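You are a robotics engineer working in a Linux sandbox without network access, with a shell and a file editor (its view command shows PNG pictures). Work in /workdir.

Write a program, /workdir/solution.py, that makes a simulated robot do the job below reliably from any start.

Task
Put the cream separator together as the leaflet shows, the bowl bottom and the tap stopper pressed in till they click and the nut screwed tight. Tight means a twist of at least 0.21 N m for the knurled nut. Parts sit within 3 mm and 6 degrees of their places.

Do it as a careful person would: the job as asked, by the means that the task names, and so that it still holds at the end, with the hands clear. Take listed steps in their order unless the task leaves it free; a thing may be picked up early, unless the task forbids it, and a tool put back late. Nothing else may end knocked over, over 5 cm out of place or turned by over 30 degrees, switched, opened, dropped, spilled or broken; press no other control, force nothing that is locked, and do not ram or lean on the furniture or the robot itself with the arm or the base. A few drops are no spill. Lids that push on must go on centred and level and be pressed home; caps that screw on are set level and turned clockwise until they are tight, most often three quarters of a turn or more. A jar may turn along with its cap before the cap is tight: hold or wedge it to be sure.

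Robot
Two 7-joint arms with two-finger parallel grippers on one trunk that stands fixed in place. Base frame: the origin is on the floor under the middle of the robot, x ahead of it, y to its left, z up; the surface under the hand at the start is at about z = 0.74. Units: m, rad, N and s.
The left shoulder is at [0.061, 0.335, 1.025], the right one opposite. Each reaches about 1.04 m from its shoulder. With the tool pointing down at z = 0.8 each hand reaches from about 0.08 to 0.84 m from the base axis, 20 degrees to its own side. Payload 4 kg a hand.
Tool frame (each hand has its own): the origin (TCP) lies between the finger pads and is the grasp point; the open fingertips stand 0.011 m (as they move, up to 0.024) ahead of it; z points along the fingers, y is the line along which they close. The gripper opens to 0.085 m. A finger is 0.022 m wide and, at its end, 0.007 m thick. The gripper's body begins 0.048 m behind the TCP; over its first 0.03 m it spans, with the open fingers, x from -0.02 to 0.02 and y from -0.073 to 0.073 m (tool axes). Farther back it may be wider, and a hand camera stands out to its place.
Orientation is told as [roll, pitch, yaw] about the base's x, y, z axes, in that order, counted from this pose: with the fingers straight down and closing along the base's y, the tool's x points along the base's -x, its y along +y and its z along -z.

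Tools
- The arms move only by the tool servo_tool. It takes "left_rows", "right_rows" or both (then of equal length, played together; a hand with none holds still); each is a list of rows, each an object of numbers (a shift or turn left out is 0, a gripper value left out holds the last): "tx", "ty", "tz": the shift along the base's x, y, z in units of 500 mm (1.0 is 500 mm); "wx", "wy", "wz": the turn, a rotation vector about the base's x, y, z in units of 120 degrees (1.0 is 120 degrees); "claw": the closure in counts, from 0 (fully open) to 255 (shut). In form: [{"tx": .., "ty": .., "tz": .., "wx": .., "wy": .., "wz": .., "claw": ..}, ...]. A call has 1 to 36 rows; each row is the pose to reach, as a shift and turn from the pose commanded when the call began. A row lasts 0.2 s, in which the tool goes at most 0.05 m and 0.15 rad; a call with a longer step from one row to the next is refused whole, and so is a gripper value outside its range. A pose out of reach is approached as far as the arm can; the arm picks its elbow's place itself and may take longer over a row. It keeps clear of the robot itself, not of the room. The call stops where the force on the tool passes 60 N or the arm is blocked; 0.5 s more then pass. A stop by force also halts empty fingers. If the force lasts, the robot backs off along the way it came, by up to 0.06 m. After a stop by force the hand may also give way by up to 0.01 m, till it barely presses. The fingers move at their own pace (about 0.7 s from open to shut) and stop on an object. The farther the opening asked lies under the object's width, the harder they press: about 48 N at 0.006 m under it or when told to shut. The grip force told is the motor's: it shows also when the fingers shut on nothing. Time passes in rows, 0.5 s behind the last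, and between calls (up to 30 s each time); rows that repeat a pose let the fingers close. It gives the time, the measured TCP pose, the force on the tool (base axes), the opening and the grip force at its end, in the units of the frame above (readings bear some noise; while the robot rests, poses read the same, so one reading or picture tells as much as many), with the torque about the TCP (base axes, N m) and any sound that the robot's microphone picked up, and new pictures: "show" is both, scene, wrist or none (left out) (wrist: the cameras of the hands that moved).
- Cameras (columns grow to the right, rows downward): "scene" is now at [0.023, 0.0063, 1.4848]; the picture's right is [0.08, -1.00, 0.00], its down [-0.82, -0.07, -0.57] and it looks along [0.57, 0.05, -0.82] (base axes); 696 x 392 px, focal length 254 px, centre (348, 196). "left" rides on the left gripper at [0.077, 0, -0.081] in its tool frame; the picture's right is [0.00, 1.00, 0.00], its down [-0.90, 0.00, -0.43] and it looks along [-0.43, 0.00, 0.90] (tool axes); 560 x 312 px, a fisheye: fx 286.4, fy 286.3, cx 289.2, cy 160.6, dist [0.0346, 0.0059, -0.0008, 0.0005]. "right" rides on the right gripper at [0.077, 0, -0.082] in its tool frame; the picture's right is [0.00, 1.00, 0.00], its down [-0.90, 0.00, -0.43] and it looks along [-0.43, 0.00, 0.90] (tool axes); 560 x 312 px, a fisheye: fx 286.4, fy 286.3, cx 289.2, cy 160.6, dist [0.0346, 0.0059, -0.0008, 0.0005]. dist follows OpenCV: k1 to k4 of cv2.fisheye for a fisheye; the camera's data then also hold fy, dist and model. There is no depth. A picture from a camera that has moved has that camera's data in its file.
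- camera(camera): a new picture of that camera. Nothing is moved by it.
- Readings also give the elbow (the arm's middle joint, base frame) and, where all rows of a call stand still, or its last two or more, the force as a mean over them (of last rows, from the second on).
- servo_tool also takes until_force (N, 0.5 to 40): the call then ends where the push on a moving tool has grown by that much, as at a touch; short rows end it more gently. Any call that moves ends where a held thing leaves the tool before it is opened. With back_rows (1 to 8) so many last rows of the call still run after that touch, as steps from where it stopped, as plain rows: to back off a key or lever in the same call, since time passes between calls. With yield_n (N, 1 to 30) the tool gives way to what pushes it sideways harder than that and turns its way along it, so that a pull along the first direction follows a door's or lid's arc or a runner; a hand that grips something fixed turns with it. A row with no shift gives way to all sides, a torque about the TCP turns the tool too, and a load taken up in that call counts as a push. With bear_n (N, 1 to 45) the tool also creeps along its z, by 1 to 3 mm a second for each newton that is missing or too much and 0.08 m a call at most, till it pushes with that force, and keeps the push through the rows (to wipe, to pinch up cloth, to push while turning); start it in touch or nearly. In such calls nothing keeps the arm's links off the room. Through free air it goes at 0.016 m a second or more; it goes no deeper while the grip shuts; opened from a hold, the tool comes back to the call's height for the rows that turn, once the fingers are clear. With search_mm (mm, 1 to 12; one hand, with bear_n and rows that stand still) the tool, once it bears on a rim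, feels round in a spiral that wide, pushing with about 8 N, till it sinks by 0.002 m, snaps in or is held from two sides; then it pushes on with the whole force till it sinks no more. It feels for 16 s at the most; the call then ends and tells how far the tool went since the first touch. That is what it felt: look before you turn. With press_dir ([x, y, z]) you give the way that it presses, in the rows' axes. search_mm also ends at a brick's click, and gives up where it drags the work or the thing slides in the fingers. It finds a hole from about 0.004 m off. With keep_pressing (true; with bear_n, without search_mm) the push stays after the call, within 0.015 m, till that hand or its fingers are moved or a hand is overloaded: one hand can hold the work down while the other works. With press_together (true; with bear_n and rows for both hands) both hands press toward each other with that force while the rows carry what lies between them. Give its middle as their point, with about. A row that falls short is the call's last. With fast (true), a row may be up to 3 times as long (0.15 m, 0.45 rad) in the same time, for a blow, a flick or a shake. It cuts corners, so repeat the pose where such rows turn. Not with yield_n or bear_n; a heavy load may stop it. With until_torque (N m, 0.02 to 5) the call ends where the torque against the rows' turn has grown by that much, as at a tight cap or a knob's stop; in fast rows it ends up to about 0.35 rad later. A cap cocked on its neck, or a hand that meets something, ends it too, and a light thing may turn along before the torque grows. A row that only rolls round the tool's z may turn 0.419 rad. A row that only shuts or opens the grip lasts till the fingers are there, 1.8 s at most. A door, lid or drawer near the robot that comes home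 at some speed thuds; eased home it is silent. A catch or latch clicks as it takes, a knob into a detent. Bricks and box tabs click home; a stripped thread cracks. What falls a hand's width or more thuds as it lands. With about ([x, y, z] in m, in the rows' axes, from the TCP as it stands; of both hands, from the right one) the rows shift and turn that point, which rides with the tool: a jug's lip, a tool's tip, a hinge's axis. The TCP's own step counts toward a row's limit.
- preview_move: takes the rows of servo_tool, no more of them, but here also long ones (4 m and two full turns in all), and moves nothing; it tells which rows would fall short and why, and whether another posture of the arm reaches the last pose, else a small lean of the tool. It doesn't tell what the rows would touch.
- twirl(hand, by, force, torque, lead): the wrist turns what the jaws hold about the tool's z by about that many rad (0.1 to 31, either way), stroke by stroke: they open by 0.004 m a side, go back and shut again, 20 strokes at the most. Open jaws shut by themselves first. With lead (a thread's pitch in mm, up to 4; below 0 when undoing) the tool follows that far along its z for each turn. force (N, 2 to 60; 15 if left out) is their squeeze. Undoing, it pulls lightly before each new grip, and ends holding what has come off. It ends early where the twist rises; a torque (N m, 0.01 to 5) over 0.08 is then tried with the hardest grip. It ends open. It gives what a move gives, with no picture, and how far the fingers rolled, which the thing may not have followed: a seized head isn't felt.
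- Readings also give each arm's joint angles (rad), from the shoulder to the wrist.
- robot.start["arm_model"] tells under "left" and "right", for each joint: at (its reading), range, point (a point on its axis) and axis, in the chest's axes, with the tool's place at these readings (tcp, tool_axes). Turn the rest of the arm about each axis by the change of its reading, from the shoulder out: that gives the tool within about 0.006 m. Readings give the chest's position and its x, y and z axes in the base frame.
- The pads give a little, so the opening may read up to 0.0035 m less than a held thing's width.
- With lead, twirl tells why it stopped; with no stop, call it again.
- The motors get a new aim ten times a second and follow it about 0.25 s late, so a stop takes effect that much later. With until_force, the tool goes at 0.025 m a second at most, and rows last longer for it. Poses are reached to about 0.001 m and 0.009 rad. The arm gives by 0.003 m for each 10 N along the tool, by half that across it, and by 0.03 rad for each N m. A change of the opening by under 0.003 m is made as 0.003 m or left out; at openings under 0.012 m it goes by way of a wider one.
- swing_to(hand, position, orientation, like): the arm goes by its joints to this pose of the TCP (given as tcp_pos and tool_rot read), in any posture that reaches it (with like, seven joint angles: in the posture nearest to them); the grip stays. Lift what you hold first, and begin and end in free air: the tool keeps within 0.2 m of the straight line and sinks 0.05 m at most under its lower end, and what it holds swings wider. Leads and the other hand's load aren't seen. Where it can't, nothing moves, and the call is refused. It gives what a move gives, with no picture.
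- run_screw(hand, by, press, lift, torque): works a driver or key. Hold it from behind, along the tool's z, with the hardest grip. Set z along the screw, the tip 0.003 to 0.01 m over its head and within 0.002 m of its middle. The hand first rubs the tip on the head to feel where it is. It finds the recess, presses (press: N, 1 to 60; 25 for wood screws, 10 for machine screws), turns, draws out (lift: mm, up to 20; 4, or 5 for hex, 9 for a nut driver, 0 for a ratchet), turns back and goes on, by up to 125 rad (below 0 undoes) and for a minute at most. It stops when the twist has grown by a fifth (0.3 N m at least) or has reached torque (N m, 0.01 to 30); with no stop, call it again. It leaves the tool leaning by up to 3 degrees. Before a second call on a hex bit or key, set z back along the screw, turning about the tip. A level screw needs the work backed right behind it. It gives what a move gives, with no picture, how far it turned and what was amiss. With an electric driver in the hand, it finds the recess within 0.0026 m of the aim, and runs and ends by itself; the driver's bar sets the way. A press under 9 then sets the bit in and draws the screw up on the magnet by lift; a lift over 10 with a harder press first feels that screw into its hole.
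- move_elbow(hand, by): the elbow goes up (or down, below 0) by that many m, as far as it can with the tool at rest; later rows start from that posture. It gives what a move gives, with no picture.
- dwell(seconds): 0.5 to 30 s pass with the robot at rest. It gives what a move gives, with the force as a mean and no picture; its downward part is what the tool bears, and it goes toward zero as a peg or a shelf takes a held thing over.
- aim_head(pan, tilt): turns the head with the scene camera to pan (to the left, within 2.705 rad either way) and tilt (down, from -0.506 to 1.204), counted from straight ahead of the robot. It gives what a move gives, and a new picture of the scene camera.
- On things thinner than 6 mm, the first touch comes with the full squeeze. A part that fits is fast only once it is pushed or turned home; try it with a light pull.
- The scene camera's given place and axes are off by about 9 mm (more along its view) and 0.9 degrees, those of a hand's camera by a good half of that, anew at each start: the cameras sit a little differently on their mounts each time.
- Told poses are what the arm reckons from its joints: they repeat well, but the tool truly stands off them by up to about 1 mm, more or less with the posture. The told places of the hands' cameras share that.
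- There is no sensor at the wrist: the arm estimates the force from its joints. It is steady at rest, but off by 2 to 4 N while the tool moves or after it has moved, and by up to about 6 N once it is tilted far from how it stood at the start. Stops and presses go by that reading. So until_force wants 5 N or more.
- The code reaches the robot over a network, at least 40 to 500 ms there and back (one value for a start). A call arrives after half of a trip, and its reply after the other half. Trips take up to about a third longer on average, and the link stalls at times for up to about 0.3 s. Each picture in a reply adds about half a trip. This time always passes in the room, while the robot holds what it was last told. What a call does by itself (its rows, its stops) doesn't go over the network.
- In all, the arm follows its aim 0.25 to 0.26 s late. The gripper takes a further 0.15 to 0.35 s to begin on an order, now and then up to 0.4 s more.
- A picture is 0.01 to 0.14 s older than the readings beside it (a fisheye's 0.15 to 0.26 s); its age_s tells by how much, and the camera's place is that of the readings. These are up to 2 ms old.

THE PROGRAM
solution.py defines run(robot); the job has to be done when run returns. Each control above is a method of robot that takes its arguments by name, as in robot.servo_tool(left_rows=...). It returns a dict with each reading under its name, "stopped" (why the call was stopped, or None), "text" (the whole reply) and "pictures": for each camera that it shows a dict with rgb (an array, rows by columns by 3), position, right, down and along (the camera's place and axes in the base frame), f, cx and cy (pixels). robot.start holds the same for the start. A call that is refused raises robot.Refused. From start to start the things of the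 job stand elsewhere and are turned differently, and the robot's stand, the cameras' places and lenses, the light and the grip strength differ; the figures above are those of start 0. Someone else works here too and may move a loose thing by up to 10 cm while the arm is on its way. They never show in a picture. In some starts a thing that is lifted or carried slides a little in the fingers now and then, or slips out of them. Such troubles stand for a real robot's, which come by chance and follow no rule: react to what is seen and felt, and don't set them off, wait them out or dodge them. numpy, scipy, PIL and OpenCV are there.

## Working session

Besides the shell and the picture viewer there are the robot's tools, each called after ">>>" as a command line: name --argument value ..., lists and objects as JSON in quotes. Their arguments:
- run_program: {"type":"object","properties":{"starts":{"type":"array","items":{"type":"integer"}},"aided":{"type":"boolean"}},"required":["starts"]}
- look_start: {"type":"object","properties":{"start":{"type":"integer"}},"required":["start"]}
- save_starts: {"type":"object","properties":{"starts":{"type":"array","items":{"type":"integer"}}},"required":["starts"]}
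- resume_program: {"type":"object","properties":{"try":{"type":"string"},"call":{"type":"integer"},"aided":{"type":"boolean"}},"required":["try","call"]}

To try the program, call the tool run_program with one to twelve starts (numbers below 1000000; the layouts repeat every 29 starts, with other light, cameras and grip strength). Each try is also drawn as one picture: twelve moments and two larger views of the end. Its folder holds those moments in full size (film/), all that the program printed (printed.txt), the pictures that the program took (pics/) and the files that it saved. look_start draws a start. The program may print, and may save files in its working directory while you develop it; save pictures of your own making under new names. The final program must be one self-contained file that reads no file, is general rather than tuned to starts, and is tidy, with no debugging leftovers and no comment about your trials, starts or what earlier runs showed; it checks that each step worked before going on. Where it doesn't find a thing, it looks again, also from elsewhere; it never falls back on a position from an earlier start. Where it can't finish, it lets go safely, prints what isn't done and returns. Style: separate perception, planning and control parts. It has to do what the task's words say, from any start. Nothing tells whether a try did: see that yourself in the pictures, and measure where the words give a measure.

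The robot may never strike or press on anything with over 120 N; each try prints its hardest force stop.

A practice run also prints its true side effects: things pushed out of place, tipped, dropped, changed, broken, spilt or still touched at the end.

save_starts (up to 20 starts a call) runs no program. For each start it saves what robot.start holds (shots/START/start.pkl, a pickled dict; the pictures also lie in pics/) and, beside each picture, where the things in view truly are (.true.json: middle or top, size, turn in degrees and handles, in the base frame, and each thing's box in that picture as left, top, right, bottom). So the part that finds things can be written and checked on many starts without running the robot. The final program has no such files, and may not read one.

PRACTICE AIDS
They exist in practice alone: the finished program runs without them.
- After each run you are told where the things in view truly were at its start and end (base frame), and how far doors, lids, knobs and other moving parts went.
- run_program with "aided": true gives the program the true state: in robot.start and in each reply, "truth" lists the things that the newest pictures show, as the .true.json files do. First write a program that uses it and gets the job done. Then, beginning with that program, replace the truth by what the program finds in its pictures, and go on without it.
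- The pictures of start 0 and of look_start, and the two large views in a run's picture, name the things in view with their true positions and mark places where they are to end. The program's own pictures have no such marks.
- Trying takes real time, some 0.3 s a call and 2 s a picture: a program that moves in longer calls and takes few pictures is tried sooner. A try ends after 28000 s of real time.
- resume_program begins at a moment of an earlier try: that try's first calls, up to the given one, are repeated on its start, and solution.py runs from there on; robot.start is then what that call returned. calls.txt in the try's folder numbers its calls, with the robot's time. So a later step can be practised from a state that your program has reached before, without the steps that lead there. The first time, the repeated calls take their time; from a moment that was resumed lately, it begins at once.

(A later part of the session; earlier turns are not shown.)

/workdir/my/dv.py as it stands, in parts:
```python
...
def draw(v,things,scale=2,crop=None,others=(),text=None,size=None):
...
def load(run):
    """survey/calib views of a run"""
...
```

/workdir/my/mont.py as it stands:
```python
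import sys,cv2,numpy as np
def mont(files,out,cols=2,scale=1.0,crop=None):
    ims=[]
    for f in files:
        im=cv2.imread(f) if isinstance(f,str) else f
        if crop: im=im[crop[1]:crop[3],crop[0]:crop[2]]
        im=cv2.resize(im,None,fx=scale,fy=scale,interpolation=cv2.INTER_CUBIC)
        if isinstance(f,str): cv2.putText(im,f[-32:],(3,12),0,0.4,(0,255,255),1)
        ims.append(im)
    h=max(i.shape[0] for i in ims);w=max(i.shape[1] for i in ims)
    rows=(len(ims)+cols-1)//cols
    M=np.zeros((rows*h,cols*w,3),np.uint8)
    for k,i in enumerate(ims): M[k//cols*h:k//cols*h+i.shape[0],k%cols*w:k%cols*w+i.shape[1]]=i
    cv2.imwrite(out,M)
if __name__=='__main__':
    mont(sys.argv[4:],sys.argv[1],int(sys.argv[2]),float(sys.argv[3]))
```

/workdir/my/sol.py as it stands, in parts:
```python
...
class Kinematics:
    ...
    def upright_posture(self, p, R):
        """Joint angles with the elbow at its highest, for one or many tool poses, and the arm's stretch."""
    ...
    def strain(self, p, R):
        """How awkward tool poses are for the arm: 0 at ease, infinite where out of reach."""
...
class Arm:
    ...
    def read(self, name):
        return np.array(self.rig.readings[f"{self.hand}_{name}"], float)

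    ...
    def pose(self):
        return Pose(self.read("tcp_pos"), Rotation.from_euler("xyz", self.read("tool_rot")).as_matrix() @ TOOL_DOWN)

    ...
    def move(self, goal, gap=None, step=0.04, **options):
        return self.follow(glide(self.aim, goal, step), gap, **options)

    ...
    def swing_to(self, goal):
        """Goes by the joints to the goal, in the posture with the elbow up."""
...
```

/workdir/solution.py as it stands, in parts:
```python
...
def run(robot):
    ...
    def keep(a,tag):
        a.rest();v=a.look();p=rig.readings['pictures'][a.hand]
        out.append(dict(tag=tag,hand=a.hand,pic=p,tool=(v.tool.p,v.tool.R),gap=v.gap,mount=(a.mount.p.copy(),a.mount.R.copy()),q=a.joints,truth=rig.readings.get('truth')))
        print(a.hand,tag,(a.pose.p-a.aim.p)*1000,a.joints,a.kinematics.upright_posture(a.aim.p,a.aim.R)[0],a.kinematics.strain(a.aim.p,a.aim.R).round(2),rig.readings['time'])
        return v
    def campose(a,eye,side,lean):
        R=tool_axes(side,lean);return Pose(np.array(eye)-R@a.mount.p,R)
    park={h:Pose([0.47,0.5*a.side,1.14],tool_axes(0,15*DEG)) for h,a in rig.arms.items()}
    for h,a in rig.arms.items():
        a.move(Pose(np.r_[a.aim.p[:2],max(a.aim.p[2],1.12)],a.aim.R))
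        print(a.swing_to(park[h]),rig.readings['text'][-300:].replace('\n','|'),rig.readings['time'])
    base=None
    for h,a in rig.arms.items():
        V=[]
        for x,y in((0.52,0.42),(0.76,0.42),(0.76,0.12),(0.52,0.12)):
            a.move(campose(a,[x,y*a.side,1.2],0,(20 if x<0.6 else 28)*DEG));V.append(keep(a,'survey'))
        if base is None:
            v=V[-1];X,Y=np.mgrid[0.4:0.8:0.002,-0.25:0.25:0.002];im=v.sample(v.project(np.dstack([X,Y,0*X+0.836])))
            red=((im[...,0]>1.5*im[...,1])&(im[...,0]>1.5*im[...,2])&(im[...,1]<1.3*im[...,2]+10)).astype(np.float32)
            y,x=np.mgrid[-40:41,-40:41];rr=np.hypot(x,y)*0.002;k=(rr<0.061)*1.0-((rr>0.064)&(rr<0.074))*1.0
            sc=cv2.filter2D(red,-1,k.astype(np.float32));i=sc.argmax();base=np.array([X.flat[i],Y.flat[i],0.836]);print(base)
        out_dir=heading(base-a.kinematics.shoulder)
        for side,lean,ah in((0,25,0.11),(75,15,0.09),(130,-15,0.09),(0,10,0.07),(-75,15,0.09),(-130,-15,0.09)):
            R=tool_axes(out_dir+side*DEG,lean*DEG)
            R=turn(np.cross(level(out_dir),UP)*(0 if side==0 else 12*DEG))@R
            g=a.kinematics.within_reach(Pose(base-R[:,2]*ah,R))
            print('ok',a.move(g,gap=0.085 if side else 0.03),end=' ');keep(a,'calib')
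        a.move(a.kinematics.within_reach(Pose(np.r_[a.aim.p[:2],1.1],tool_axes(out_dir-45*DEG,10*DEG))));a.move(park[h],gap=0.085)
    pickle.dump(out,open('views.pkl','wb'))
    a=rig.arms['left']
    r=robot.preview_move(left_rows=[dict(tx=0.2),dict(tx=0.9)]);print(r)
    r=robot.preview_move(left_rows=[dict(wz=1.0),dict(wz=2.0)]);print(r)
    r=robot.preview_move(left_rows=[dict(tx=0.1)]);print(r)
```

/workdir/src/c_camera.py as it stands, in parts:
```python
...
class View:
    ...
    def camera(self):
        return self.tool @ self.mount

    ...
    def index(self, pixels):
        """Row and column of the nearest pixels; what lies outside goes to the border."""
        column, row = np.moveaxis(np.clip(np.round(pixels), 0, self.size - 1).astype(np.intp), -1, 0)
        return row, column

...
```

View /workdir/my/a.png

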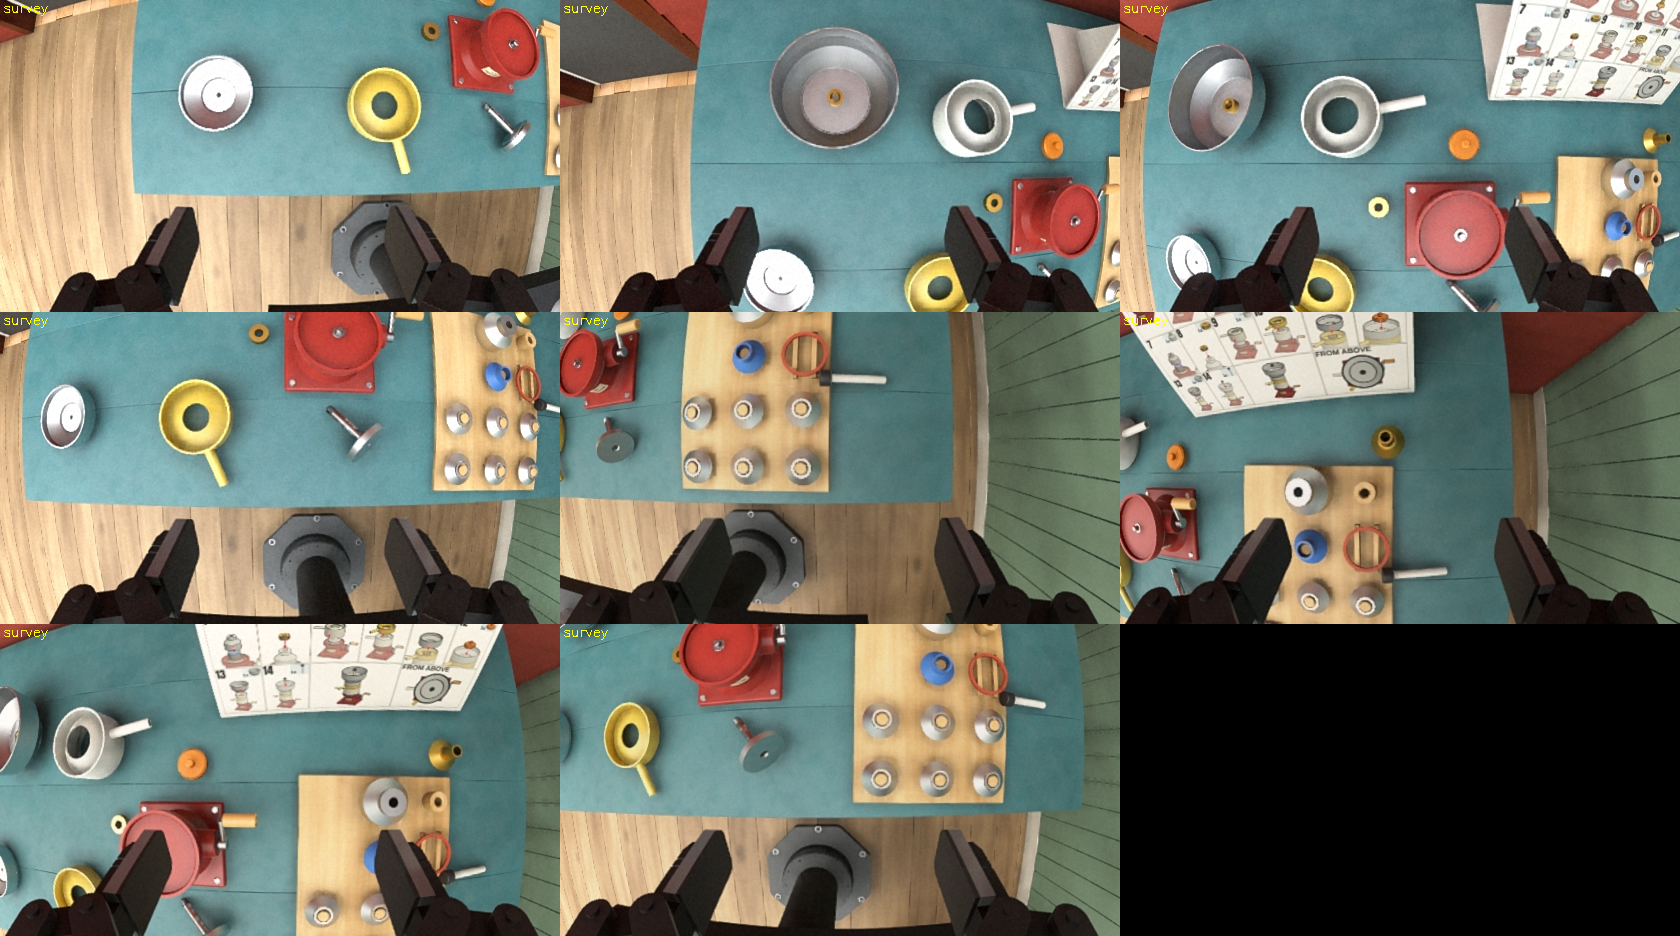

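View /workdir/my/b.png

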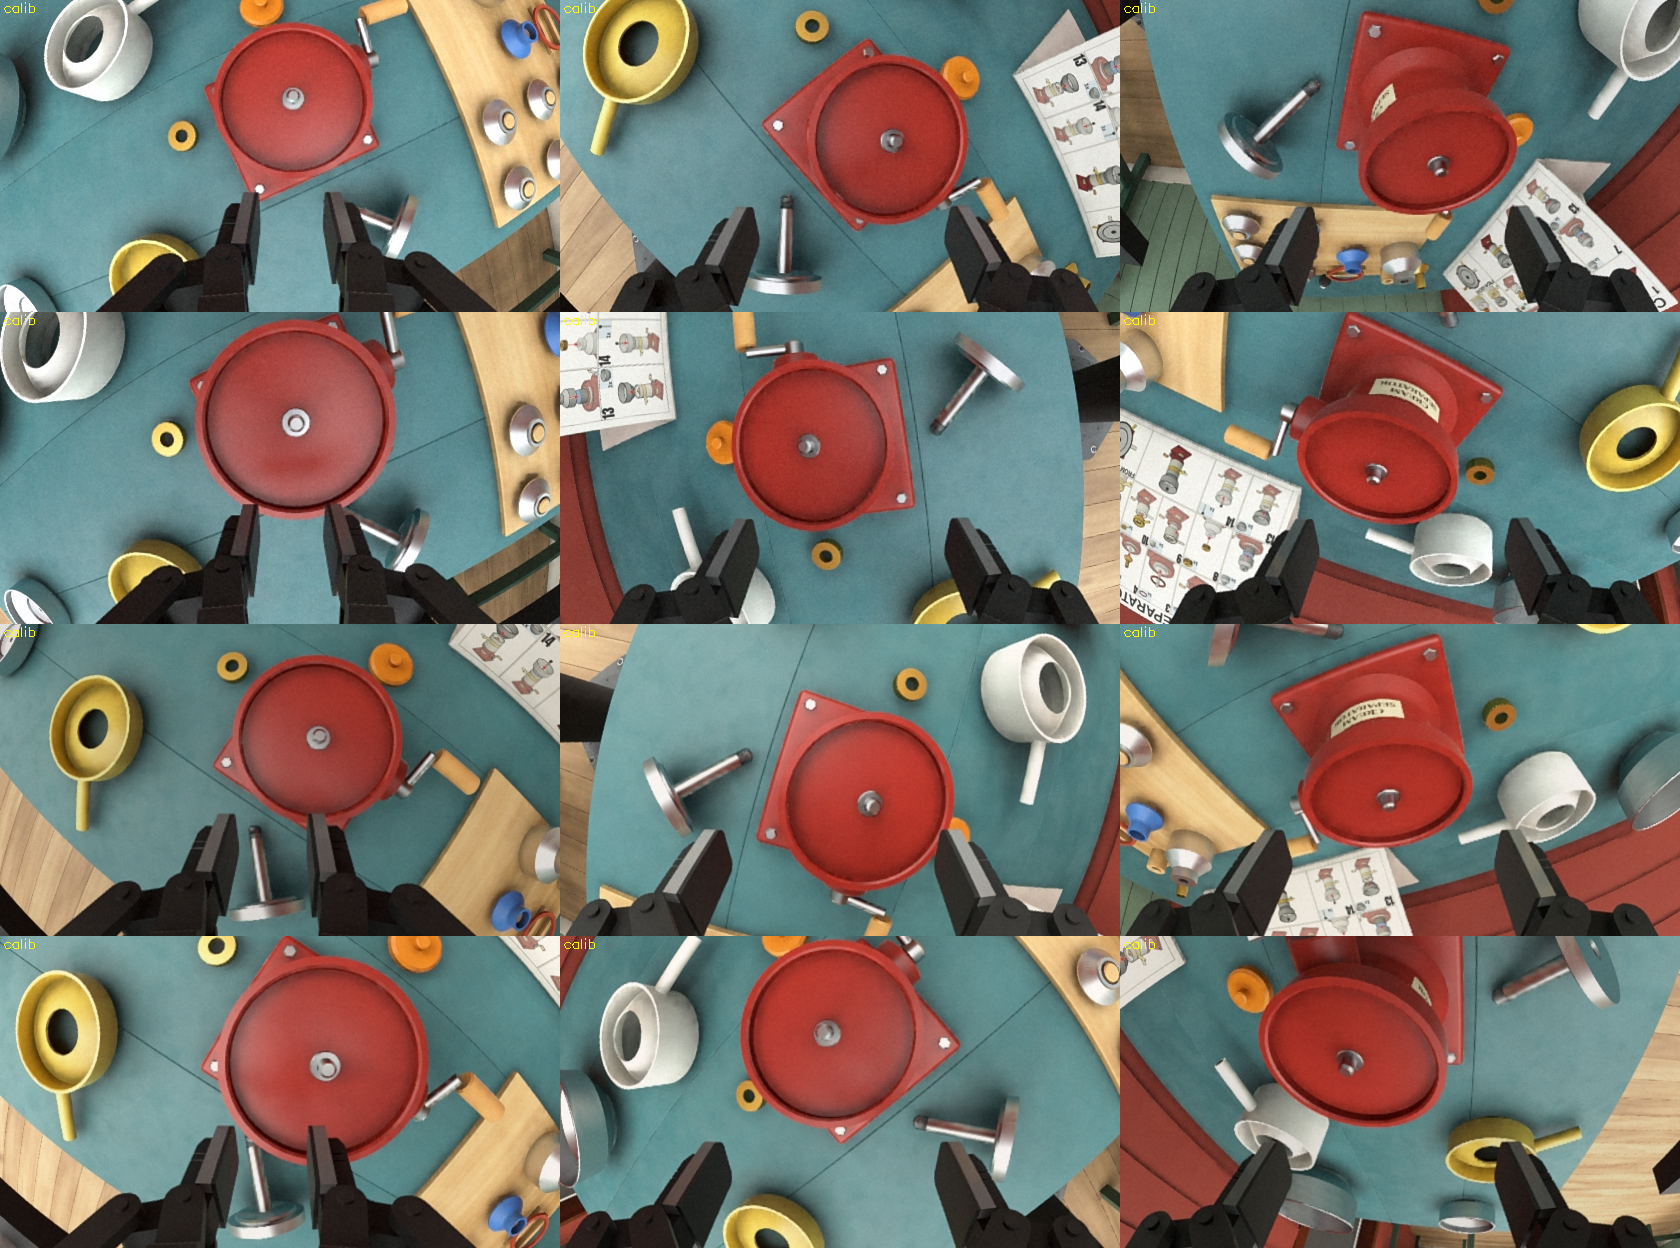

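```bash
cd /workdir; python - <<'E'
s=open('solution.py').read()
import re
s=s.replace("        print(a.hand,tag,(a.pose.p-a.aim.p)*1000,a.joints,a.kinematics.upright_posture(a.aim.p,a.aim.R)[0],a.kinematics.strain(a.aim.p,a.aim.R).round(2),rig.readings['time'])\n","")
s=s.replace("print(a.swing_to(park[h]),rig.readings['text'][-300:].replace('\\n','|'),rig.readings['time'])","\n        if not a.swing_to(park[h]): print('swing failed',h,rig.readings['text'][:200])")
s=s.replace(";print(base)","")
s=s.replace("print('ok',a.move(g,gap=0.085 if side else 0.03),end=' ');keep(a,'calib')","ok=a.move(g,gap=0.085 if side else 0.03);keep(a,'calib')\n            if not ok: print('short',h,side)")
s=s[:s.index("    a=rig.arms['left']\n")]
open('solution.py','w').write(s)
E
cat solution.py; cp solution.py my/survey_dev.py
```

```text
import sys;sys.path.insert(0,'/workdir/my')
from sol import *
import pickle
np.set_printoptions(precision=3,suppress=True,linewidth=170)
def run(robot):
    rig=Rig(robot);out=[]
    def keep(a,tag):
        a.rest();v=a.look();p=rig.readings['pictures'][a.hand]
        out.append(dict(tag=tag,hand=a.hand,pic=p,tool=(v.tool.p,v.tool.R),gap=v.gap,mount=(a.mount.p.copy(),a.mount.R.copy()),q=a.joints,truth=rig.readings.get('truth')))
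        return v
    def campose(a,eye,side,lean):
        R=tool_axes(side,lean);return Pose(np.array(eye)-R@a.mount.p,R)
    park={h:Pose([0.47,0.5*a.side,1.14],tool_axes(0,15*DEG)) for h,a in rig.arms.items()}
    for h,a in rig.arms.items():
        a.move(Pose(np.r_[a.aim.p[:2],max(a.aim.p[2],1.12)],a.aim.R))
        
        if not a.swing_to(park[h]): print('swing failed',h,rig.readings['text'][:200])
    base=None
    for h,a in rig.arms.items():
        V=[]
        for x,y in((0.52,0.42),(0.76,0.42),(0.76,0.12),(0.52,0.12)):
            a.move(campose(a,[x,y*a.side,1.2],0,(20 if x<0.6 else 28)*DEG));V.append(keep(a,'survey'))
        if base is None:
            v=V[-1];X,Y=np.mgrid[0.4:0.8:0.002,-0.25:0.25:0.002];im=v.sample(v.project(np.dstack([X,Y,0*X+0.836])))
            red=((im[...,0]>1.5*im[...,1])&(im[...,0]>1.5*im[...,2])&(im[...,1]<1.3*im[...,2]+10)).astype(np.float32)
            y,x=np.mgrid[-40:41,-40:41];rr=np.hypot(x,y)*0.002;k=(rr<0.061)*1.0-((rr>0.064)&(rr<0.074))*1.0
            sc=cv2.filter2D(red,-1,k.astype(np.float32));i=sc.argmax();base=np.array([X.flat[i],Y.flat[i],0.836])
        out_dir=heading(base-a.kinematics.shoulder)
        for side,lean,ah in((0,25,0.11),(75,15,0.09),(130,-15,0.09),(0,10,0.07),(-75,15,0.09),(-130,-15,0.09)):
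            R=tool_axes(out_dir+side*DEG,lean*DEG)
            R=turn(np.cross(level(out_dir),UP)*(0 if side==0 else 12*DEG))@R
            g=a.kinematics.within_reach(Pose(base-R[:,2]*ah,R))
            ok=a.move(g,gap=0.085 if side else 0.03);keep(a,'calib')
            if not ok: print('short',h,side)
        a.move(a.kinematics.within_reach(Pose(np.r_[a.aim.p[:2],1.1],tool_axes(out_dir-45*DEG,10*DEG))));a.move(park[h],gap=0.085)
    pickle.dump(out,open('views.pkl','wb'))
```

>>> run_program --starts '[0,1,2,3,4,5,6,7,8,9,10,11]' --aided true

```text
start 0: the program ran to its end; ended at 107 s after 68 calls; force stops 0; side effects: none; picture: runs/009_start0/film.png
truly, at the start (base frame, m): rubber ring middle [0.552, -0.4, 0.762], turned -91.0 degrees; milk distributor middle [0.695, 0.097, 0.765], turned -69.0 degrees; cone disc middle [0.38, -0.216, 0.77], turned -91.0 degrees; cone disc middle [0.378, -0.306, 0.77], turned -91.0 degrees; cone disc middle [0.376, -0.396, 0.77], turned -91.0 degrees; cone disc middle [0.468, -0.218, 0.77], turned -91.0 degrees; cone disc middle [0.466, -0.308, 0.77], turned -91.0 degrees; cone disc middle [0.464, -0.398, 0.77], turned -91.0 degrees; necked disc middle [0.554, -0.31, 0.776], turned -91.0 degrees; bowl hood middle [0.706, -0.307, 0.777], turned 7.0 degrees; skim milk spout middle [0.847, 0.098, 0.774], turned 170.0 degrees; cream spout middle [0.486, 0.167, 0.758], turned 177.0 degrees; float chamber middle [0.43, 0.329, 0.76], turned 94.0 degrees; milk tank middle [0.66, 0.465, 0.786], turned 3.0 degrees; milk float middle [0.72, -0.131, 0.752], turned -86.0 degrees; bowl bottom middle [0.412, -0.06, 0.762], turned -150.0 degrees
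truly, at the end (base frame, m): rubber ring middle [0.552, -0.4, 0.762], turned -91.0 degrees; milk distributor middle [0.695, 0.097, 0.765], turned -69.0 degrees; cone disc middle [0.38, -0.216, 0.77], turned -91.0 degrees; cone disc middle [0.378, -0.306, 0.77], turned -91.0 degrees; cone disc middle [0.376, -0.396, 0.77], turned -91.0 degrees; cone disc middle [0.468, -0.218, 0.77], turned -91.0 degrees; cone disc middle [0.466, -0.308, 0.77], turned -91.0 degrees; cone disc middle [0.464, -0.398, 0.77], turned -91.0 degrees; necked disc middle [0.554, -0.31, 0.776], turned -91.0 degrees; bowl hood middle [0.706, -0.307, 0.777], turned 7.0 degrees; skim milk spout middle [0.847, 0.098, 0.774], turned 170.0 degrees; cream spout middle [0.486, 0.167, 0.758], turned 177.0 degrees; float chamber middle [0.43, 0.329, 0.76], turned 94.0 degrees; milk tank middle [0.66, 0.465, 0.786], turned 3.0 degrees; milk float middle [0.72, -0.131, 0.752], turned -86.0 degrees; bowl bottom middle [0.412, -0.06, 0.762], turned -150.0 degrees

start 1: the program ran to its end; ended at 117 s after 68 calls; force stops 0; side effects: none; picture: runs/009_start1/film.png
truly, at the start (base frame, m): rubber ring middle [0.721, -0.487, 0.762], turned -90.0 degrees; milk distributor middle [0.836, -0.083, 0.765], turned 3.0 degrees; cone disc middle [0.545, -0.307, 0.77], turned -90.0 degrees; cone disc middle [0.545, -0.397, 0.77], turned -90.0 degrees; cone disc middle [0.545, -0.487, 0.77], turned -90.0 degrees; cone disc middle [0.633, -0.307, 0.77], turned -90.0 degrees; cone disc middle [0.633, -0.397, 0.77], turned -90.0 degrees; cone disc middle [0.633, -0.487, 0.77], turned -90.0 degrees; necked disc middle [0.721, -0.397, 0.776], turned -90.0 degrees; bowl hood middle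 [0.791, -0.201, 0.771], turned -142.0 degrees; skim milk spout middle [0.726, 0.115, 0.774], turned -178.0 degrees; cream spout middle [0.507, 0.155, 0.758], turned 50.0 degrees; float chamber middle [0.529, 0.347, 0.76], turned -100.0 degrees; milk tank middle [0.767, 0.345, 0.786], turned 153.0 degrees; milk float middle [0.647, -0.204, 0.752], turned 173.0 degrees; bowl bottom middle [0.498, -0.07, 0.762], turned 180.0 degrees
truly, at the end (base frame, m): rubber ring middle [0.721, -0.487, 0.762], turned -90.0 degrees; milk distributor middle [0.836, -0.083, 0.765], turned 3.0 degrees; cone disc middle [0.545, -0.307, 0.77], turned -90.0 degrees; cone disc middle [0.545, -0.397, 0.77], turned -90.0 degrees; cone disc middle [0.545, -0.487, 0.77], turned -90.0 degrees; cone disc middle [0.633, -0.307, 0.77], turned -90.0 degrees; cone disc middle [0.633, -0.397, 0.77], turned -90.0 degrees; cone disc middle [0.633, -0.487, 0.77], turned -90.0 degrees; necked disc middle [0.721, -0.397, 0.776], turned -90.0 degrees; bowl hood middle [0.791, -0.201, 0.771], turned -142.0 degrees; skim milk spout middle [0.726, 0.115, 0.774], turned -178.0 degrees; cream spout middle [0.507, 0.155, 0.758], turned 50.0 degrees; float chamber middle [0.529, 0.347, 0.76], turned -100.0 degrees; milk tank middle [0.767, 0.345, 0.786], turned 153.0 degrees; milk float middle [0.647, -0.204, 0.752], turned 173.0 degrees; bowl bottom middle [0.498, -0.07, 0.762], turned 180.0 degrees

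start 2: the program ran to its end; ended at 107 s after 68 calls; force stops 0; side effects: none; picture: runs/009_start2/film.png
truly, at the start (base frame, m): rubber ring middle [0.521, -0.285, 0.762], turned -90.0 degrees; milk distributor middle [0.646, -0.025, 0.765], turned 91.0 degrees; cone disc middle [0.345, -0.105, 0.77], turned -90.0 degrees; cone disc middle [0.345, -0.195, 0.77], turned -90.0 degrees; cone disc middle [0.345, -0.285, 0.77], turned -90.0 degrees; cone disc middle [0.433, -0.105, 0.77], turned -90.0 degrees; cone disc middle [0.433, -0.195, 0.77], turned -90.0 degrees; cone disc middle [0.433, -0.285, 0.77], turned -90.0 degrees; necked disc middle [0.521, -0.195, 0.776], turned -90.0 degrees; bowl hood middle [0.618, -0.4, 0.771], turned 124.0 degrees; skim milk spout middle [0.654, 0.242, 0.774], turned 150.0 degrees; cream spout middle [0.378, 0.228, 0.758], turned 101.0 degrees; float chamber middle [0.349, 0.412, 0.76], turned 19.0 degrees; milk tank middle [0.557, 0.51, 0.786], turned -10.0 degrees; milk float middle [0.647, 0.074, 0.752], turned -43.0 degrees; bowl bottom middle [0.527, -0.056, 0.766], turned 90.0 degrees
truly, at the end (base frame, m): rubber ring middle [0.521, -0.285, 0.762], turned -90.0 degrees; milk distributor middle [0.646, -0.025, 0.765], turned 91.0 degrees; cone disc middle [0.345, -0.105, 0.77], turned -90.0 degrees; cone disc middle [0.345, -0.195, 0.77], turned -90.0 degrees; cone disc middle [0.345, -0.285, 0.77], turned -90.0 degrees; cone disc middle [0.433, -0.105, 0.77], turned -90.0 degrees; cone disc middle [0.433, -0.195, 0.77], turned -90.0 degrees; cone disc middle [0.433, -0.285, 0.77], turned -90.0 degrees; necked disc middle [0.521, -0.195, 0.776], turned -90.0 degrees; bowl hood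 middle [0.618, -0.4, 0.771], turned 124.0 degrees; skim milk spout middle [0.654, 0.242, 0.774], turned 150.0 degrees; cream spout middle [0.378, 0.228, 0.758], turned 101.0 degrees; float chamber middle [0.349, 0.412, 0.76], turned 19.0 degrees; milk tank middle [0.557, 0.51, 0.786], turned -10.0 degrees; milk float middle [0.647, 0.074, 0.752], turned -43.0 degrees; bowl bottom middle [0.527, -0.056, 0.766], turned 90.0 degrees

start 3: the program ran to its end; ended at 103 s after 68 calls; force stops 0; side effects: none; picture: runs/009_start3/film.png
truly, at the start (base frame, m): rubber ring middle [0.671, -0.385, 0.762], turned -90.0 degrees; milk distributor middle [0.889, -0.034, 0.765], turned 171.0 degrees; cone disc middle [0.495, -0.205, 0.77], turned -90.0 degrees; cone disc middle [0.495, -0.295, 0.77], turned -90.0 degrees; cone disc middle [0.495, -0.385, 0.77], turned -90.0 degrees; cone disc middle [0.583, -0.205, 0.77], turned -90.0 degrees; cone disc middle [0.583, -0.295, 0.77], turned -90.0 degrees; cone disc middle [0.583, -0.385, 0.77], turned -90.0 degrees; necked disc middle [0.671, -0.295, 0.776], turned -90.0 degrees; bowl hood middle [0.814, -0.45, 0.776], turned 109.0 degrees; skim milk spout middle [0.878, 0.105, 0.774], turned -160.0 degrees; cream spout middle [0.557, 0.163, 0.758], turned 87.0 degrees; float chamber middle [0.52, 0.434, 0.76], turned 22.0 degrees; milk tank middle [0.758, 0.403, 0.786], turned 151.0 degrees; milk float middle [0.48, -0.106, 0.752], turned 166.0 degrees; bowl bottom middle [0.609, -0.124, 0.762], turned -99.0 degrees
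truly, at the end (base frame, m): rubber ring middle [0.671, -0.385, 0.762], turned -90.0 degrees; milk distributor middle [0.889, -0.034, 0.765], turned 171.0 degrees; cone disc middle [0.495, -0.205, 0.77], turned -90.0 degrees; cone disc middle [0.495, -0.295, 0.77], turned -90.0 degrees; cone disc middle [0.495, -0.385, 0.77], turned -90.0 degrees; cone disc middle [0.583, -0.205, 0.77], turned -90.0 degrees; cone disc middle [0.583, -0.295, 0.77], turned -90.0 degrees; cone disc middle [0.583, -0.385, 0.77], turned -90.0 degrees; necked disc middle [0.671, -0.295, 0.776], turned -90.0 degrees; bowl hood middle [0.814, -0.45, 0.776], turned 109.0 degrees; skim milk spout middle [0.878, 0.105, 0.774], turned -160.0 degrees; cream spout middle [0.557, 0.163, 0.758], turned 87.0 degrees; float chamber middle [0.52, 0.434, 0.76], turned 22.0 degrees; milk tank middle [0.758, 0.403, 0.786], turned 151.0 degrees; milk float middle [0.48, -0.106, 0.752], turned 166.0 degrees; bowl bottom middle [0.609, -0.124, 0.762], turned -99.0 degrees

start 4: the program ran to its end; ended at 107 s after 68 calls; force stops 0; side effects: none; picture: runs/009_start4/film.png
truly, at the start (base frame, m): rubber ring middle [0.62, -0.418, 0.762], turned -86.0 degrees; milk distributor middle [0.734, 0.048, 0.765], turned -112.0 degrees; cone disc middle [0.433, -0.25, 0.77], turned -86.0 degrees; cone disc middle [0.439, -0.34, 0.77], turned -86.0 degrees; cone disc middle [0.445, -0.43, 0.77], turned -86.0 degrees; cone disc middle [0.521, -0.244, 0.77], turned -86.0 degrees; cone disc middle [0.527, -0.334, 0.77], turned -86.0 degrees; cone disc middle [0.533, -0.424, 0.77], turned -86.0 degrees; necked disc middle [0.614, -0.328, 0.776], turned -86.0 degrees; bowl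 hood middle [0.78, -0.109, 0.771], turned 117.0 degrees; skim milk spout middle [0.763, 0.184, 0.774], turned 173.0 degrees; cream spout middle [0.483, 0.173, 0.758], turned 145.0 degrees; float chamber middle [0.545, 0.387, 0.76], turned 91.0 degrees; milk tank middle [0.749, 0.374, 0.786], turned 169.0 degrees; milk float middle [0.471, -0.061, 0.752], turned 140.0 degrees; bowl bottom middle [0.82, -0.503, 0.761], turned -7.0 degrees
truly, at the end (base frame, m): rubber ring middle [0.62, -0.418, 0.762], turned -86.0 degrees; milk distributor middle [0.734, 0.048, 0.765], turned -112.0 degrees; cone disc middle [0.433, -0.25, 0.77], turned -86.0 degrees; cone disc middle [0.439, -0.34, 0.77], turned -86.0 degrees; cone disc middle [0.445, -0.43, 0.77], turned -86.0 degrees; cone disc middle [0.521, -0.244, 0.77], turned -86.0 degrees; cone disc middle [0.527, -0.334, 0.77], turned -86.0 degrees; cone disc middle [0.533, -0.424, 0.77], turned -86.0 degrees; necked disc middle [0.614, -0.328, 0.776], turned -86.0 degrees; bowl hood middle [0.78, -0.109, 0.771], turned 117.0 degrees; skim milk spout middle [0.763, 0.184, 0.774], turned 173.0 degrees; cream spout middle [0.483, 0.173, 0.758], turned 145.0 degrees; float chamber middle [0.545, 0.387, 0.76], turned 91.0 degrees; milk tank middle [0.749, 0.374, 0.786], turned 169.0 degrees; milk float middle [0.471, -0.061, 0.752], turned 140.0 degrees; bowl bottom middle [0.82, -0.503, 0.761], turned -7.0 degrees

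start 5: the program ran to its end; ended at 130 s after 68 calls; force stops 0; side effects: none; picture: runs/009_start5/film.png
truly, at the start (base frame, m): rubber ring middle [0.506, -0.447, 0.762], turned -92.0 degrees; milk distributor middle [0.663, -0.134, 0.765], turned -93.0 degrees; cone disc middle [0.336, -0.261, 0.77], turned -92.0 degrees; cone disc middle [0.333, -0.351, 0.77], turned -92.0 degrees; cone disc middle [0.33, -0.441, 0.77], turned -92.0 degrees; cone disc middle [0.424, -0.264, 0.77], turned -92.0 degrees; cone disc middle [0.421, -0.354, 0.77], turned -92.0 degrees; cone disc middle [0.418, -0.444, 0.77], turned -92.0 degrees; necked disc middle [0.509, -0.357, 0.776], turned -92.0 degrees; bowl hood middle [0.468, -0.158, 0.777], turned 154.0 degrees; skim milk spout middle [0.607, 0.143, 0.774], turned -104.0 degrees; cream spout middle [0.403, 0.118, 0.758], turned 21.0 degrees; float chamber middle [0.352, 0.3, 0.76], turned -92.0 degrees; milk tank middle [0.629, 0.352, 0.786], turned 89.0 degrees; milk float middle [0.395, -0.036, 0.752], turned 174.0 degrees; bowl bottom middle [0.683, -0.018, 0.762], turned 61.0 degrees
truly, at the end (base frame, m): rubber ring middle [0.506, -0.447, 0.762], turned -92.0 degrees; milk distributor middle [0.663, -0.134, 0.765], turned -93.0 degrees; cone disc middle [0.336, -0.261, 0.77], turned -92.0 degrees; cone disc middle [0.333, -0.351, 0.77], turned -92.0 degrees; cone disc middle [0.33, -0.441, 0.77], turned -92.0 degrees; cone disc middle [0.424, -0.264, 0.77], turned -92.0 degrees; cone disc middle [0.421, -0.354, 0.77], turned -92.0 degrees; cone disc middle [0.418, -0.444, 0.77], turned -92.0 degrees; necked disc middle [0.509, -0.357, 0.776], turned -92.0 degrees; bowl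 hood middle [0.468, -0.158, 0.777], turned 154.0 degrees; skim milk spout middle [0.607, 0.143, 0.774], turned -104.0 degrees; cream spout middle [0.403, 0.118, 0.758], turned 21.0 degrees; float chamber middle [0.352, 0.3, 0.76], turned -92.0 degrees; milk tank middle [0.629, 0.352, 0.786], turned 89.0 degrees; milk float middle [0.395, -0.036, 0.752], turned 174.0 degrees; bowl bottom middle [0.683, -0.018, 0.762], turned 61.0 degrees

start 6: the program ran to its end; ended at 107 s after 68 calls; force stops 0; side effects: none; picture: runs/009_start6/film.png
truly, at the start (base frame, m): rubber ring middle [0.555, -0.471, 0.762], turned -89.0 degrees; milk distributor middle [0.478, -0.038, 0.771], turned -13.0 degrees; cone disc middle [0.376, -0.294, 0.77], turned -89.0 degrees; cone disc middle [0.377, -0.384, 0.77], turned -89.0 degrees; cone disc middle [0.379, -0.474, 0.77], turned -89.0 degrees; cone disc middle [0.464, -0.293, 0.77], turned -89.0 degrees; cone disc middle [0.465, -0.383, 0.77], turned -89.0 degrees; cone disc middle [0.467, -0.473, 0.77], turned -89.0 degrees; necked disc middle [0.553, -0.381, 0.776], turned -89.0 degrees; bowl hood middle [0.755, -0.061, 0.771], turned 75.0 degrees; skim milk spout middle [0.737, 0.116, 0.774], turned -178.0 degrees; cream spout middle [0.455, 0.136, 0.758], turned 18.0 degrees; float chamber middle [0.364, 0.341, 0.76], turned -116.0 degrees; milk tank middle [0.603, 0.371, 0.786], turned -120.0 degrees; milk float middle [0.38, -0.165, 0.752], turned -15.0 degrees; bowl bottom middle [0.49, -0.127, 0.762], turned 166.0 degrees
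truly, at the end (base frame, m): rubber ring middle [0.555, -0.471, 0.762], turned -89.0 degrees; milk distributor middle [0.478, -0.038, 0.771], turned -13.0 degrees; cone disc middle [0.376, -0.294, 0.77], turned -89.0 degrees; cone disc middle [0.377, -0.384, 0.77], turned -89.0 degrees; cone disc middle [0.379, -0.474, 0.77], turned -89.0 degrees; cone disc middle [0.464, -0.293, 0.77], turned -89.0 degrees; cone disc middle [0.465, -0.383, 0.77], turned -89.0 degrees; cone disc middle [0.467, -0.473, 0.77], turned -89.0 degrees; necked disc middle [0.553, -0.381, 0.776], turned -89.0 degrees; bowl hood middle [0.755, -0.061, 0.771], turned 75.0 degrees; skim milk spout middle [0.737, 0.116, 0.774], turned -178.0 degrees; cream spout middle [0.455, 0.136, 0.758], turned 18.0 degrees; float chamber middle [0.364, 0.341, 0.76], turned -116.0 degrees; milk tank middle [0.603, 0.371, 0.786], turned -120.0 degrees; milk float middle [0.38, -0.165, 0.752], turned -15.0 degrees; bowl bottom middle [0.49, -0.127, 0.762], turned 166.0 degrees

start 7: the program ran to its end; ended at 105 s after 68 calls; force stops 0; side effects: none; picture: runs/009_start7/film.png
truly, at the start (base frame, m): rubber ring middle [0.561, -0.403, 0.762], turned -96.0 degrees; milk distributor middle [0.736, -0.006, 0.765], turned 92.0 degrees; cone disc middle [0.405, -0.205, 0.77], turned -96.0 degrees; cone disc middle [0.396, -0.295, 0.77], turned -96.0 degrees; cone disc middle [0.386, -0.384, 0.77], turned -96.0 degrees; cone disc middle [0.493, -0.215, 0.77], turned -96.0 degrees; cone disc middle [0.483, -0.304, 0.77], turned -96.0 degrees; cone disc middle [0.474, -0.394, 0.77], turned -96.0 degrees; necked disc middle [0.571, -0.314, 0.776], turned -96.0 degrees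; bowl hood middle [0.723, -0.248, 0.778], turned -29.0 degrees; skim milk spout middle [0.786, 0.145, 0.774], turned -161.0 degrees; cream spout middle [0.442, 0.133, 0.758], turned -132.0 degrees; float chamber middle [0.383, 0.36, 0.76], turned 158.0 degrees; milk tank middle [0.603, 0.424, 0.786], turned -139.0 degrees; milk float middle [0.619, 0.156, 0.752], turned 50.0 degrees; bowl bottom middle [0.511, -0.122, 0.767], turned -64.0 degrees
truly, at the end (base frame, m): rubber ring middle [0.561, -0.403, 0.762], turned -96.0 degrees; milk distributor middle [0.736, -0.006, 0.765], turned 92.0 degrees; cone disc middle [0.405, -0.205, 0.77], turned -96.0 degrees; cone disc middle [0.396, -0.295, 0.77], turned -96.0 degrees; cone disc middle [0.386, -0.384, 0.77], turned -96.0 degrees; cone disc middle [0.493, -0.215, 0.77], turned -96.0 degrees; cone disc middle [0.483, -0.304, 0.77], turned -96.0 degrees; cone disc middle [0.474, -0.394, 0.77], turned -96.0 degrees; necked disc middle [0.571, -0.314, 0.776], turned -96.0 degrees; bowl hood middle [0.723, -0.248, 0.778], turned -29.0 degrees; skim milk spout middle [0.786, 0.145, 0.774], turned -161.0 degrees; cream spout middle [0.442, 0.133, 0.758], turned -132.0 degrees; float chamber middle [0.383, 0.36, 0.76], turned 158.0 degrees; milk tank middle [0.603, 0.424, 0.786], turned -139.0 degrees; milk float middle [0.619, 0.156, 0.752], turned 50.0 degrees; bowl bottom middle [0.511, -0.122, 0.767], turned -64.0 degrees

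start 8: the program ran to its end; ended at 108 s after 68 calls; force stops 0; side effects: none; picture: runs/009_start8/film.png
truly, at the start (base frame, m): rubber ring middle [0.521, -0.335, 0.762], turned -90.0 degrees; milk distributor middle [0.689, -0.289, 0.765], turned -92.0 degrees; cone disc middle [0.345, -0.155, 0.77], turned -90.0 degrees; cone disc middle [0.345, -0.245, 0.77], turned -90.0 degrees; cone disc middle [0.345, -0.335, 0.77], turned -90.0 degrees; cone disc middle [0.433, -0.155, 0.77], turned -90.0 degrees; cone disc middle [0.433, -0.245, 0.77], turned -90.0 degrees; cone disc middle [0.433, -0.335, 0.77], turned -90.0 degrees; necked disc middle [0.521, -0.245, 0.776], turned -90.0 degrees; bowl hood middle [0.625, -0.179, 0.781], turned 131.0 degrees; skim milk spout middle [0.725, 0.171, 0.774], turned -141.0 degrees; cream spout middle [0.373, 0.318, 0.758], turned -81.0 degrees; float chamber middle [0.367, 0.517, 0.76], turned -2.0 degrees; milk tank middle [0.589, 0.441, 0.786], turned 7.0 degrees; milk float middle [0.35, 0.081, 0.752], turned 87.0 degrees; bowl bottom middle [0.472, -0.074, 0.768], turned -89.0 degrees
truly, at the end (base frame, m): rubber ring middle [0.521, -0.335, 0.762], turned -90.0 degrees; milk distributor middle [0.689, -0.289, 0.765], turned -92.0 degrees; cone disc middle [0.345, -0.155, 0.77], turned -90.0 degrees; cone disc middle [0.345, -0.245, 0.77], turned -90.0 degrees; cone disc middle [0.345, -0.335, 0.77], turned -90.0 degrees; cone disc middle [0.433, -0.155, 0.77], turned -90.0 degrees; cone disc middle [0.433, -0.245, 0.77], turned -90.0 degrees; cone disc middle [0.433, -0.335, 0.77], turned -90.0 degrees; necked disc middle [0.521, -0.245, 0.776], turned -90.0 degrees; bowl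 hood middle [0.625, -0.179, 0.781], turned 131.0 degrees; skim milk spout middle [0.725, 0.171, 0.774], turned -141.0 degrees; cream spout middle [0.373, 0.318, 0.758], turned -81.0 degrees; float chamber middle [0.367, 0.517, 0.76], turned -2.0 degrees; milk tank middle [0.589, 0.441, 0.786], turned 7.0 degrees; milk float middle [0.35, 0.081, 0.752], turned 87.0 degrees; bowl bottom middle [0.472, -0.074, 0.768], turned -89.0 degrees

start 9: the program ran to its end; ended at 117 s after 68 calls; force stops 0; side effects: none; picture: runs/009_start9/film.png
truly, at the start (base frame, m): rubber ring middle [0.607, -0.359, 0.762], turned -88.0 degrees; milk distributor middle [0.726, -0.118, 0.771], turned 134.0 degrees; cone disc middle [0.425, -0.185, 0.77], turned -88.0 degrees; cone disc middle [0.428, -0.275, 0.77], turned -88.0 degrees; cone disc middle [0.431, -0.365, 0.77], turned -88.0 degrees; cone disc middle [0.513, -0.182, 0.77], turned -88.0 degrees; cone disc middle [0.516, -0.272, 0.77], turned -88.0 degrees; cone disc middle [0.519, -0.362, 0.77], turned -88.0 degrees; necked disc middle [0.604, -0.269, 0.776], turned -88.0 degrees; bowl hood middle [0.714, -0.29, 0.781], turned 7.0 degrees; skim milk spout middle [0.623, 0.231, 0.774], turned -80.0 degrees; cream spout middle [0.416, 0.268, 0.758], turned -74.0 degrees; float chamber middle [0.395, 0.47, 0.76], turned 161.0 degrees; milk tank middle [0.65, 0.481, 0.786], turned -174.0 degrees; milk float middle [0.435, -0.058, 0.752], turned -114.0 degrees; bowl bottom middle [0.649, -0.13, 0.766], turned 60.0 degrees
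truly, at the end (base frame, m): rubber ring middle [0.607, -0.359, 0.762], turned -88.0 degrees; milk distributor middle [0.726, -0.118, 0.771], turned 134.0 degrees; cone disc middle [0.425, -0.185, 0.77], turned -88.0 degrees; cone disc middle [0.428, -0.275, 0.77], turned -88.0 degrees; cone disc middle [0.431, -0.365, 0.77], turned -88.0 degrees; cone disc middle [0.513, -0.182, 0.77], turned -88.0 degrees; cone disc middle [0.516, -0.272, 0.77], turned -88.0 degrees; cone disc middle [0.519, -0.362, 0.77], turned -88.0 degrees; necked disc middle [0.604, -0.269, 0.776], turned -88.0 degrees; bowl hood middle [0.714, -0.29, 0.781], turned 7.0 degrees; skim milk spout middle [0.623, 0.231, 0.774], turned -80.0 degrees; cream spout middle [0.416, 0.268, 0.758], turned -74.0 degrees; float chamber middle [0.395, 0.47, 0.76], turned 161.0 degrees; milk tank middle [0.65, 0.481, 0.786], turned -174.0 degrees; milk float middle [0.435, -0.058, 0.752], turned -114.0 degrees; bowl bottom middle [0.649, -0.13, 0.766], turned 60.0 degrees

start 10: the program ran to its end; ended at 127 s after 68 calls; force stops 0; side effects: none; picture: runs/009_start10/film.png
truly, at the start (base frame, m): rubber ring middle [0.531, -0.449, 0.762], turned -81.0 degrees; milk distributor middle [0.661, -0.156, 0.765], turned 62.0 degrees; cone disc middle [0.329, -0.299, 0.77], turned -81.0 degrees; cone disc middle [0.343, -0.388, 0.77], turned -81.0 degrees; cone disc middle [0.357, -0.477, 0.77], turned -81.0 degrees; cone disc middle [0.416, -0.285, 0.77], turned -81.0 degrees; cone disc middle [0.43, -0.374, 0.77], turned -81.0 degrees; cone disc middle [0.444, -0.463, 0.77], turned -81.0 degrees; necked disc middle [0.517, -0.36, 0.776], turned -81.0 degrees; bowl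 hood middle [0.369, -0.131, 0.771], turned -119.0 degrees; skim milk spout middle [0.708, 0.022, 0.774], turned -110.0 degrees; cream spout middle [0.479, 0.14, 0.758], turned -10.0 degrees; float chamber middle [0.385, 0.445, 0.76], turned -151.0 degrees; milk tank middle [0.594, 0.372, 0.786], turned 9.0 degrees; milk float middle [0.481, -0.162, 0.752], turned 27.0 degrees; bowl bottom middle [0.706, -0.219, 0.762], turned -30.0 degrees
truly, at the end (base frame, m): rubber ring middle [0.531, -0.449, 0.762], turned -81.0 degrees; milk distributor middle [0.661, -0.156, 0.765], turned 62.0 degrees; cone disc middle [0.329, -0.299, 0.77], turned -81.0 degrees; cone disc middle [0.343, -0.388, 0.77], turned -81.0 degrees; cone disc middle [0.357, -0.477, 0.77], turned -81.0 degrees; cone disc middle [0.416, -0.285, 0.77], turned -81.0 degrees; cone disc middle [0.43, -0.374, 0.77], turned -81.0 degrees; cone disc middle [0.444, -0.463, 0.77], turned -81.0 degrees; necked disc middle [0.517, -0.36, 0.776], turned -81.0 degrees; bowl hood middle [0.369, -0.131, 0.771], turned -119.0 degrees; skim milk spout middle [0.708, 0.022, 0.774], turned -110.0 degrees; cream spout middle [0.479, 0.14, 0.758], turned -10.0 degrees; float chamber middle [0.385, 0.445, 0.76], turned -151.0 degrees; milk tank middle [0.594, 0.372, 0.786], turned 9.0 degrees; milk float middle [0.481, -0.162, 0.752], turned 27.0 degrees; bowl bottom middle [0.706, -0.219, 0.762], turned -30.0 degrees

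start 11: the program ran to its end; ended at 112 s after 68 calls; force stops 0; side effects: none; picture: runs/009_start11/film.png
truly, at the start (base frame, m): rubber ring middle [0.588, -0.363, 0.762], turned -87.0 degrees; milk distributor middle [0.694, -0.045, 0.765], turned 31.0 degrees; cone disc middle [0.402, -0.193, 0.77], turned -87.0 degrees; cone disc middle [0.407, -0.283, 0.77], turned -87.0 degrees; cone disc middle [0.412, -0.373, 0.77], turned -87.0 degrees; cone disc middle [0.49, -0.188, 0.77], turned -87.0 degrees; cone disc middle [0.495, -0.278, 0.77], turned -87.0 degrees; cone disc middle [0.5, -0.368, 0.77], turned -87.0 degrees; necked disc middle [0.583, -0.273, 0.776], turned -87.0 degrees; bowl hood middle [0.705, -0.292, 0.781], turned -27.0 degrees; skim milk spout middle [0.804, 0.138, 0.774], turned -124.0 degrees; cream spout middle [0.448, 0.241, 0.758], turned 81.0 degrees; float chamber middle [0.467, 0.541, 0.76], turned -18.0 degrees; milk tank middle [0.666, 0.463, 0.786], turned -94.0 degrees; milk float middle [0.423, 0.08, 0.752], turned 95.0 degrees; bowl bottom middle [0.573, -0.124, 0.766], turned 107.0 degrees
truly, at the end (base frame, m): rubber ring middle [0.588, -0.363, 0.762], turned -87.0 degrees; milk distributor middle [0.694, -0.045, 0.765], turned 31.0 degrees; cone disc middle [0.402, -0.193, 0.77], turned -87.0 degrees; cone disc middle [0.407, -0.283, 0.77], turned -87.0 degrees; cone disc middle [0.412, -0.373, 0.77], turned -87.0 degrees; cone disc middle [0.49, -0.188, 0.77], turned -87.0 degrees; cone disc middle [0.495, -0.278, 0.77], turned -87.0 degrees; cone disc middle [0.5, -0.368, 0.77], turned -87.0 degrees; necked disc middle [0.583, -0.273, 0.776], turned -87.0 degrees; bowl hood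 middle [0.705, -0.292, 0.781], turned -27.0 degrees; skim milk spout middle [0.804, 0.138, 0.774], turned -124.0 degrees; cream spout middle [0.448, 0.241, 0.758], turned 81.0 degrees; float chamber middle [0.467, 0.541, 0.76], turned -18.0 degrees; milk tank middle [0.666, 0.463, 0.786], turned -94.0 degrees; milk float middle [0.423, 0.08, 0.752], turned 95.0 degrees; bowl bottom middle [0.573, -0.124, 0.766], turned 107.0 degrees
```

```bash
cd /workdir/my; python -c "
from dv import *
ims=[]
for s in range(12):
    V,m=load(f'009_start{s}')
    S=[v for v in V if v.name=='survey']
    k=max(S[4:],key=lambda v:-np.linalg.norm(v.camera.p[:2]-[0.74,-0.12])) if s%2 else S[7]
    ims.append(draw(k,[],1,text=str(s)))
mont(ims,'a.png',3)
"
```

```text
(no output)
```

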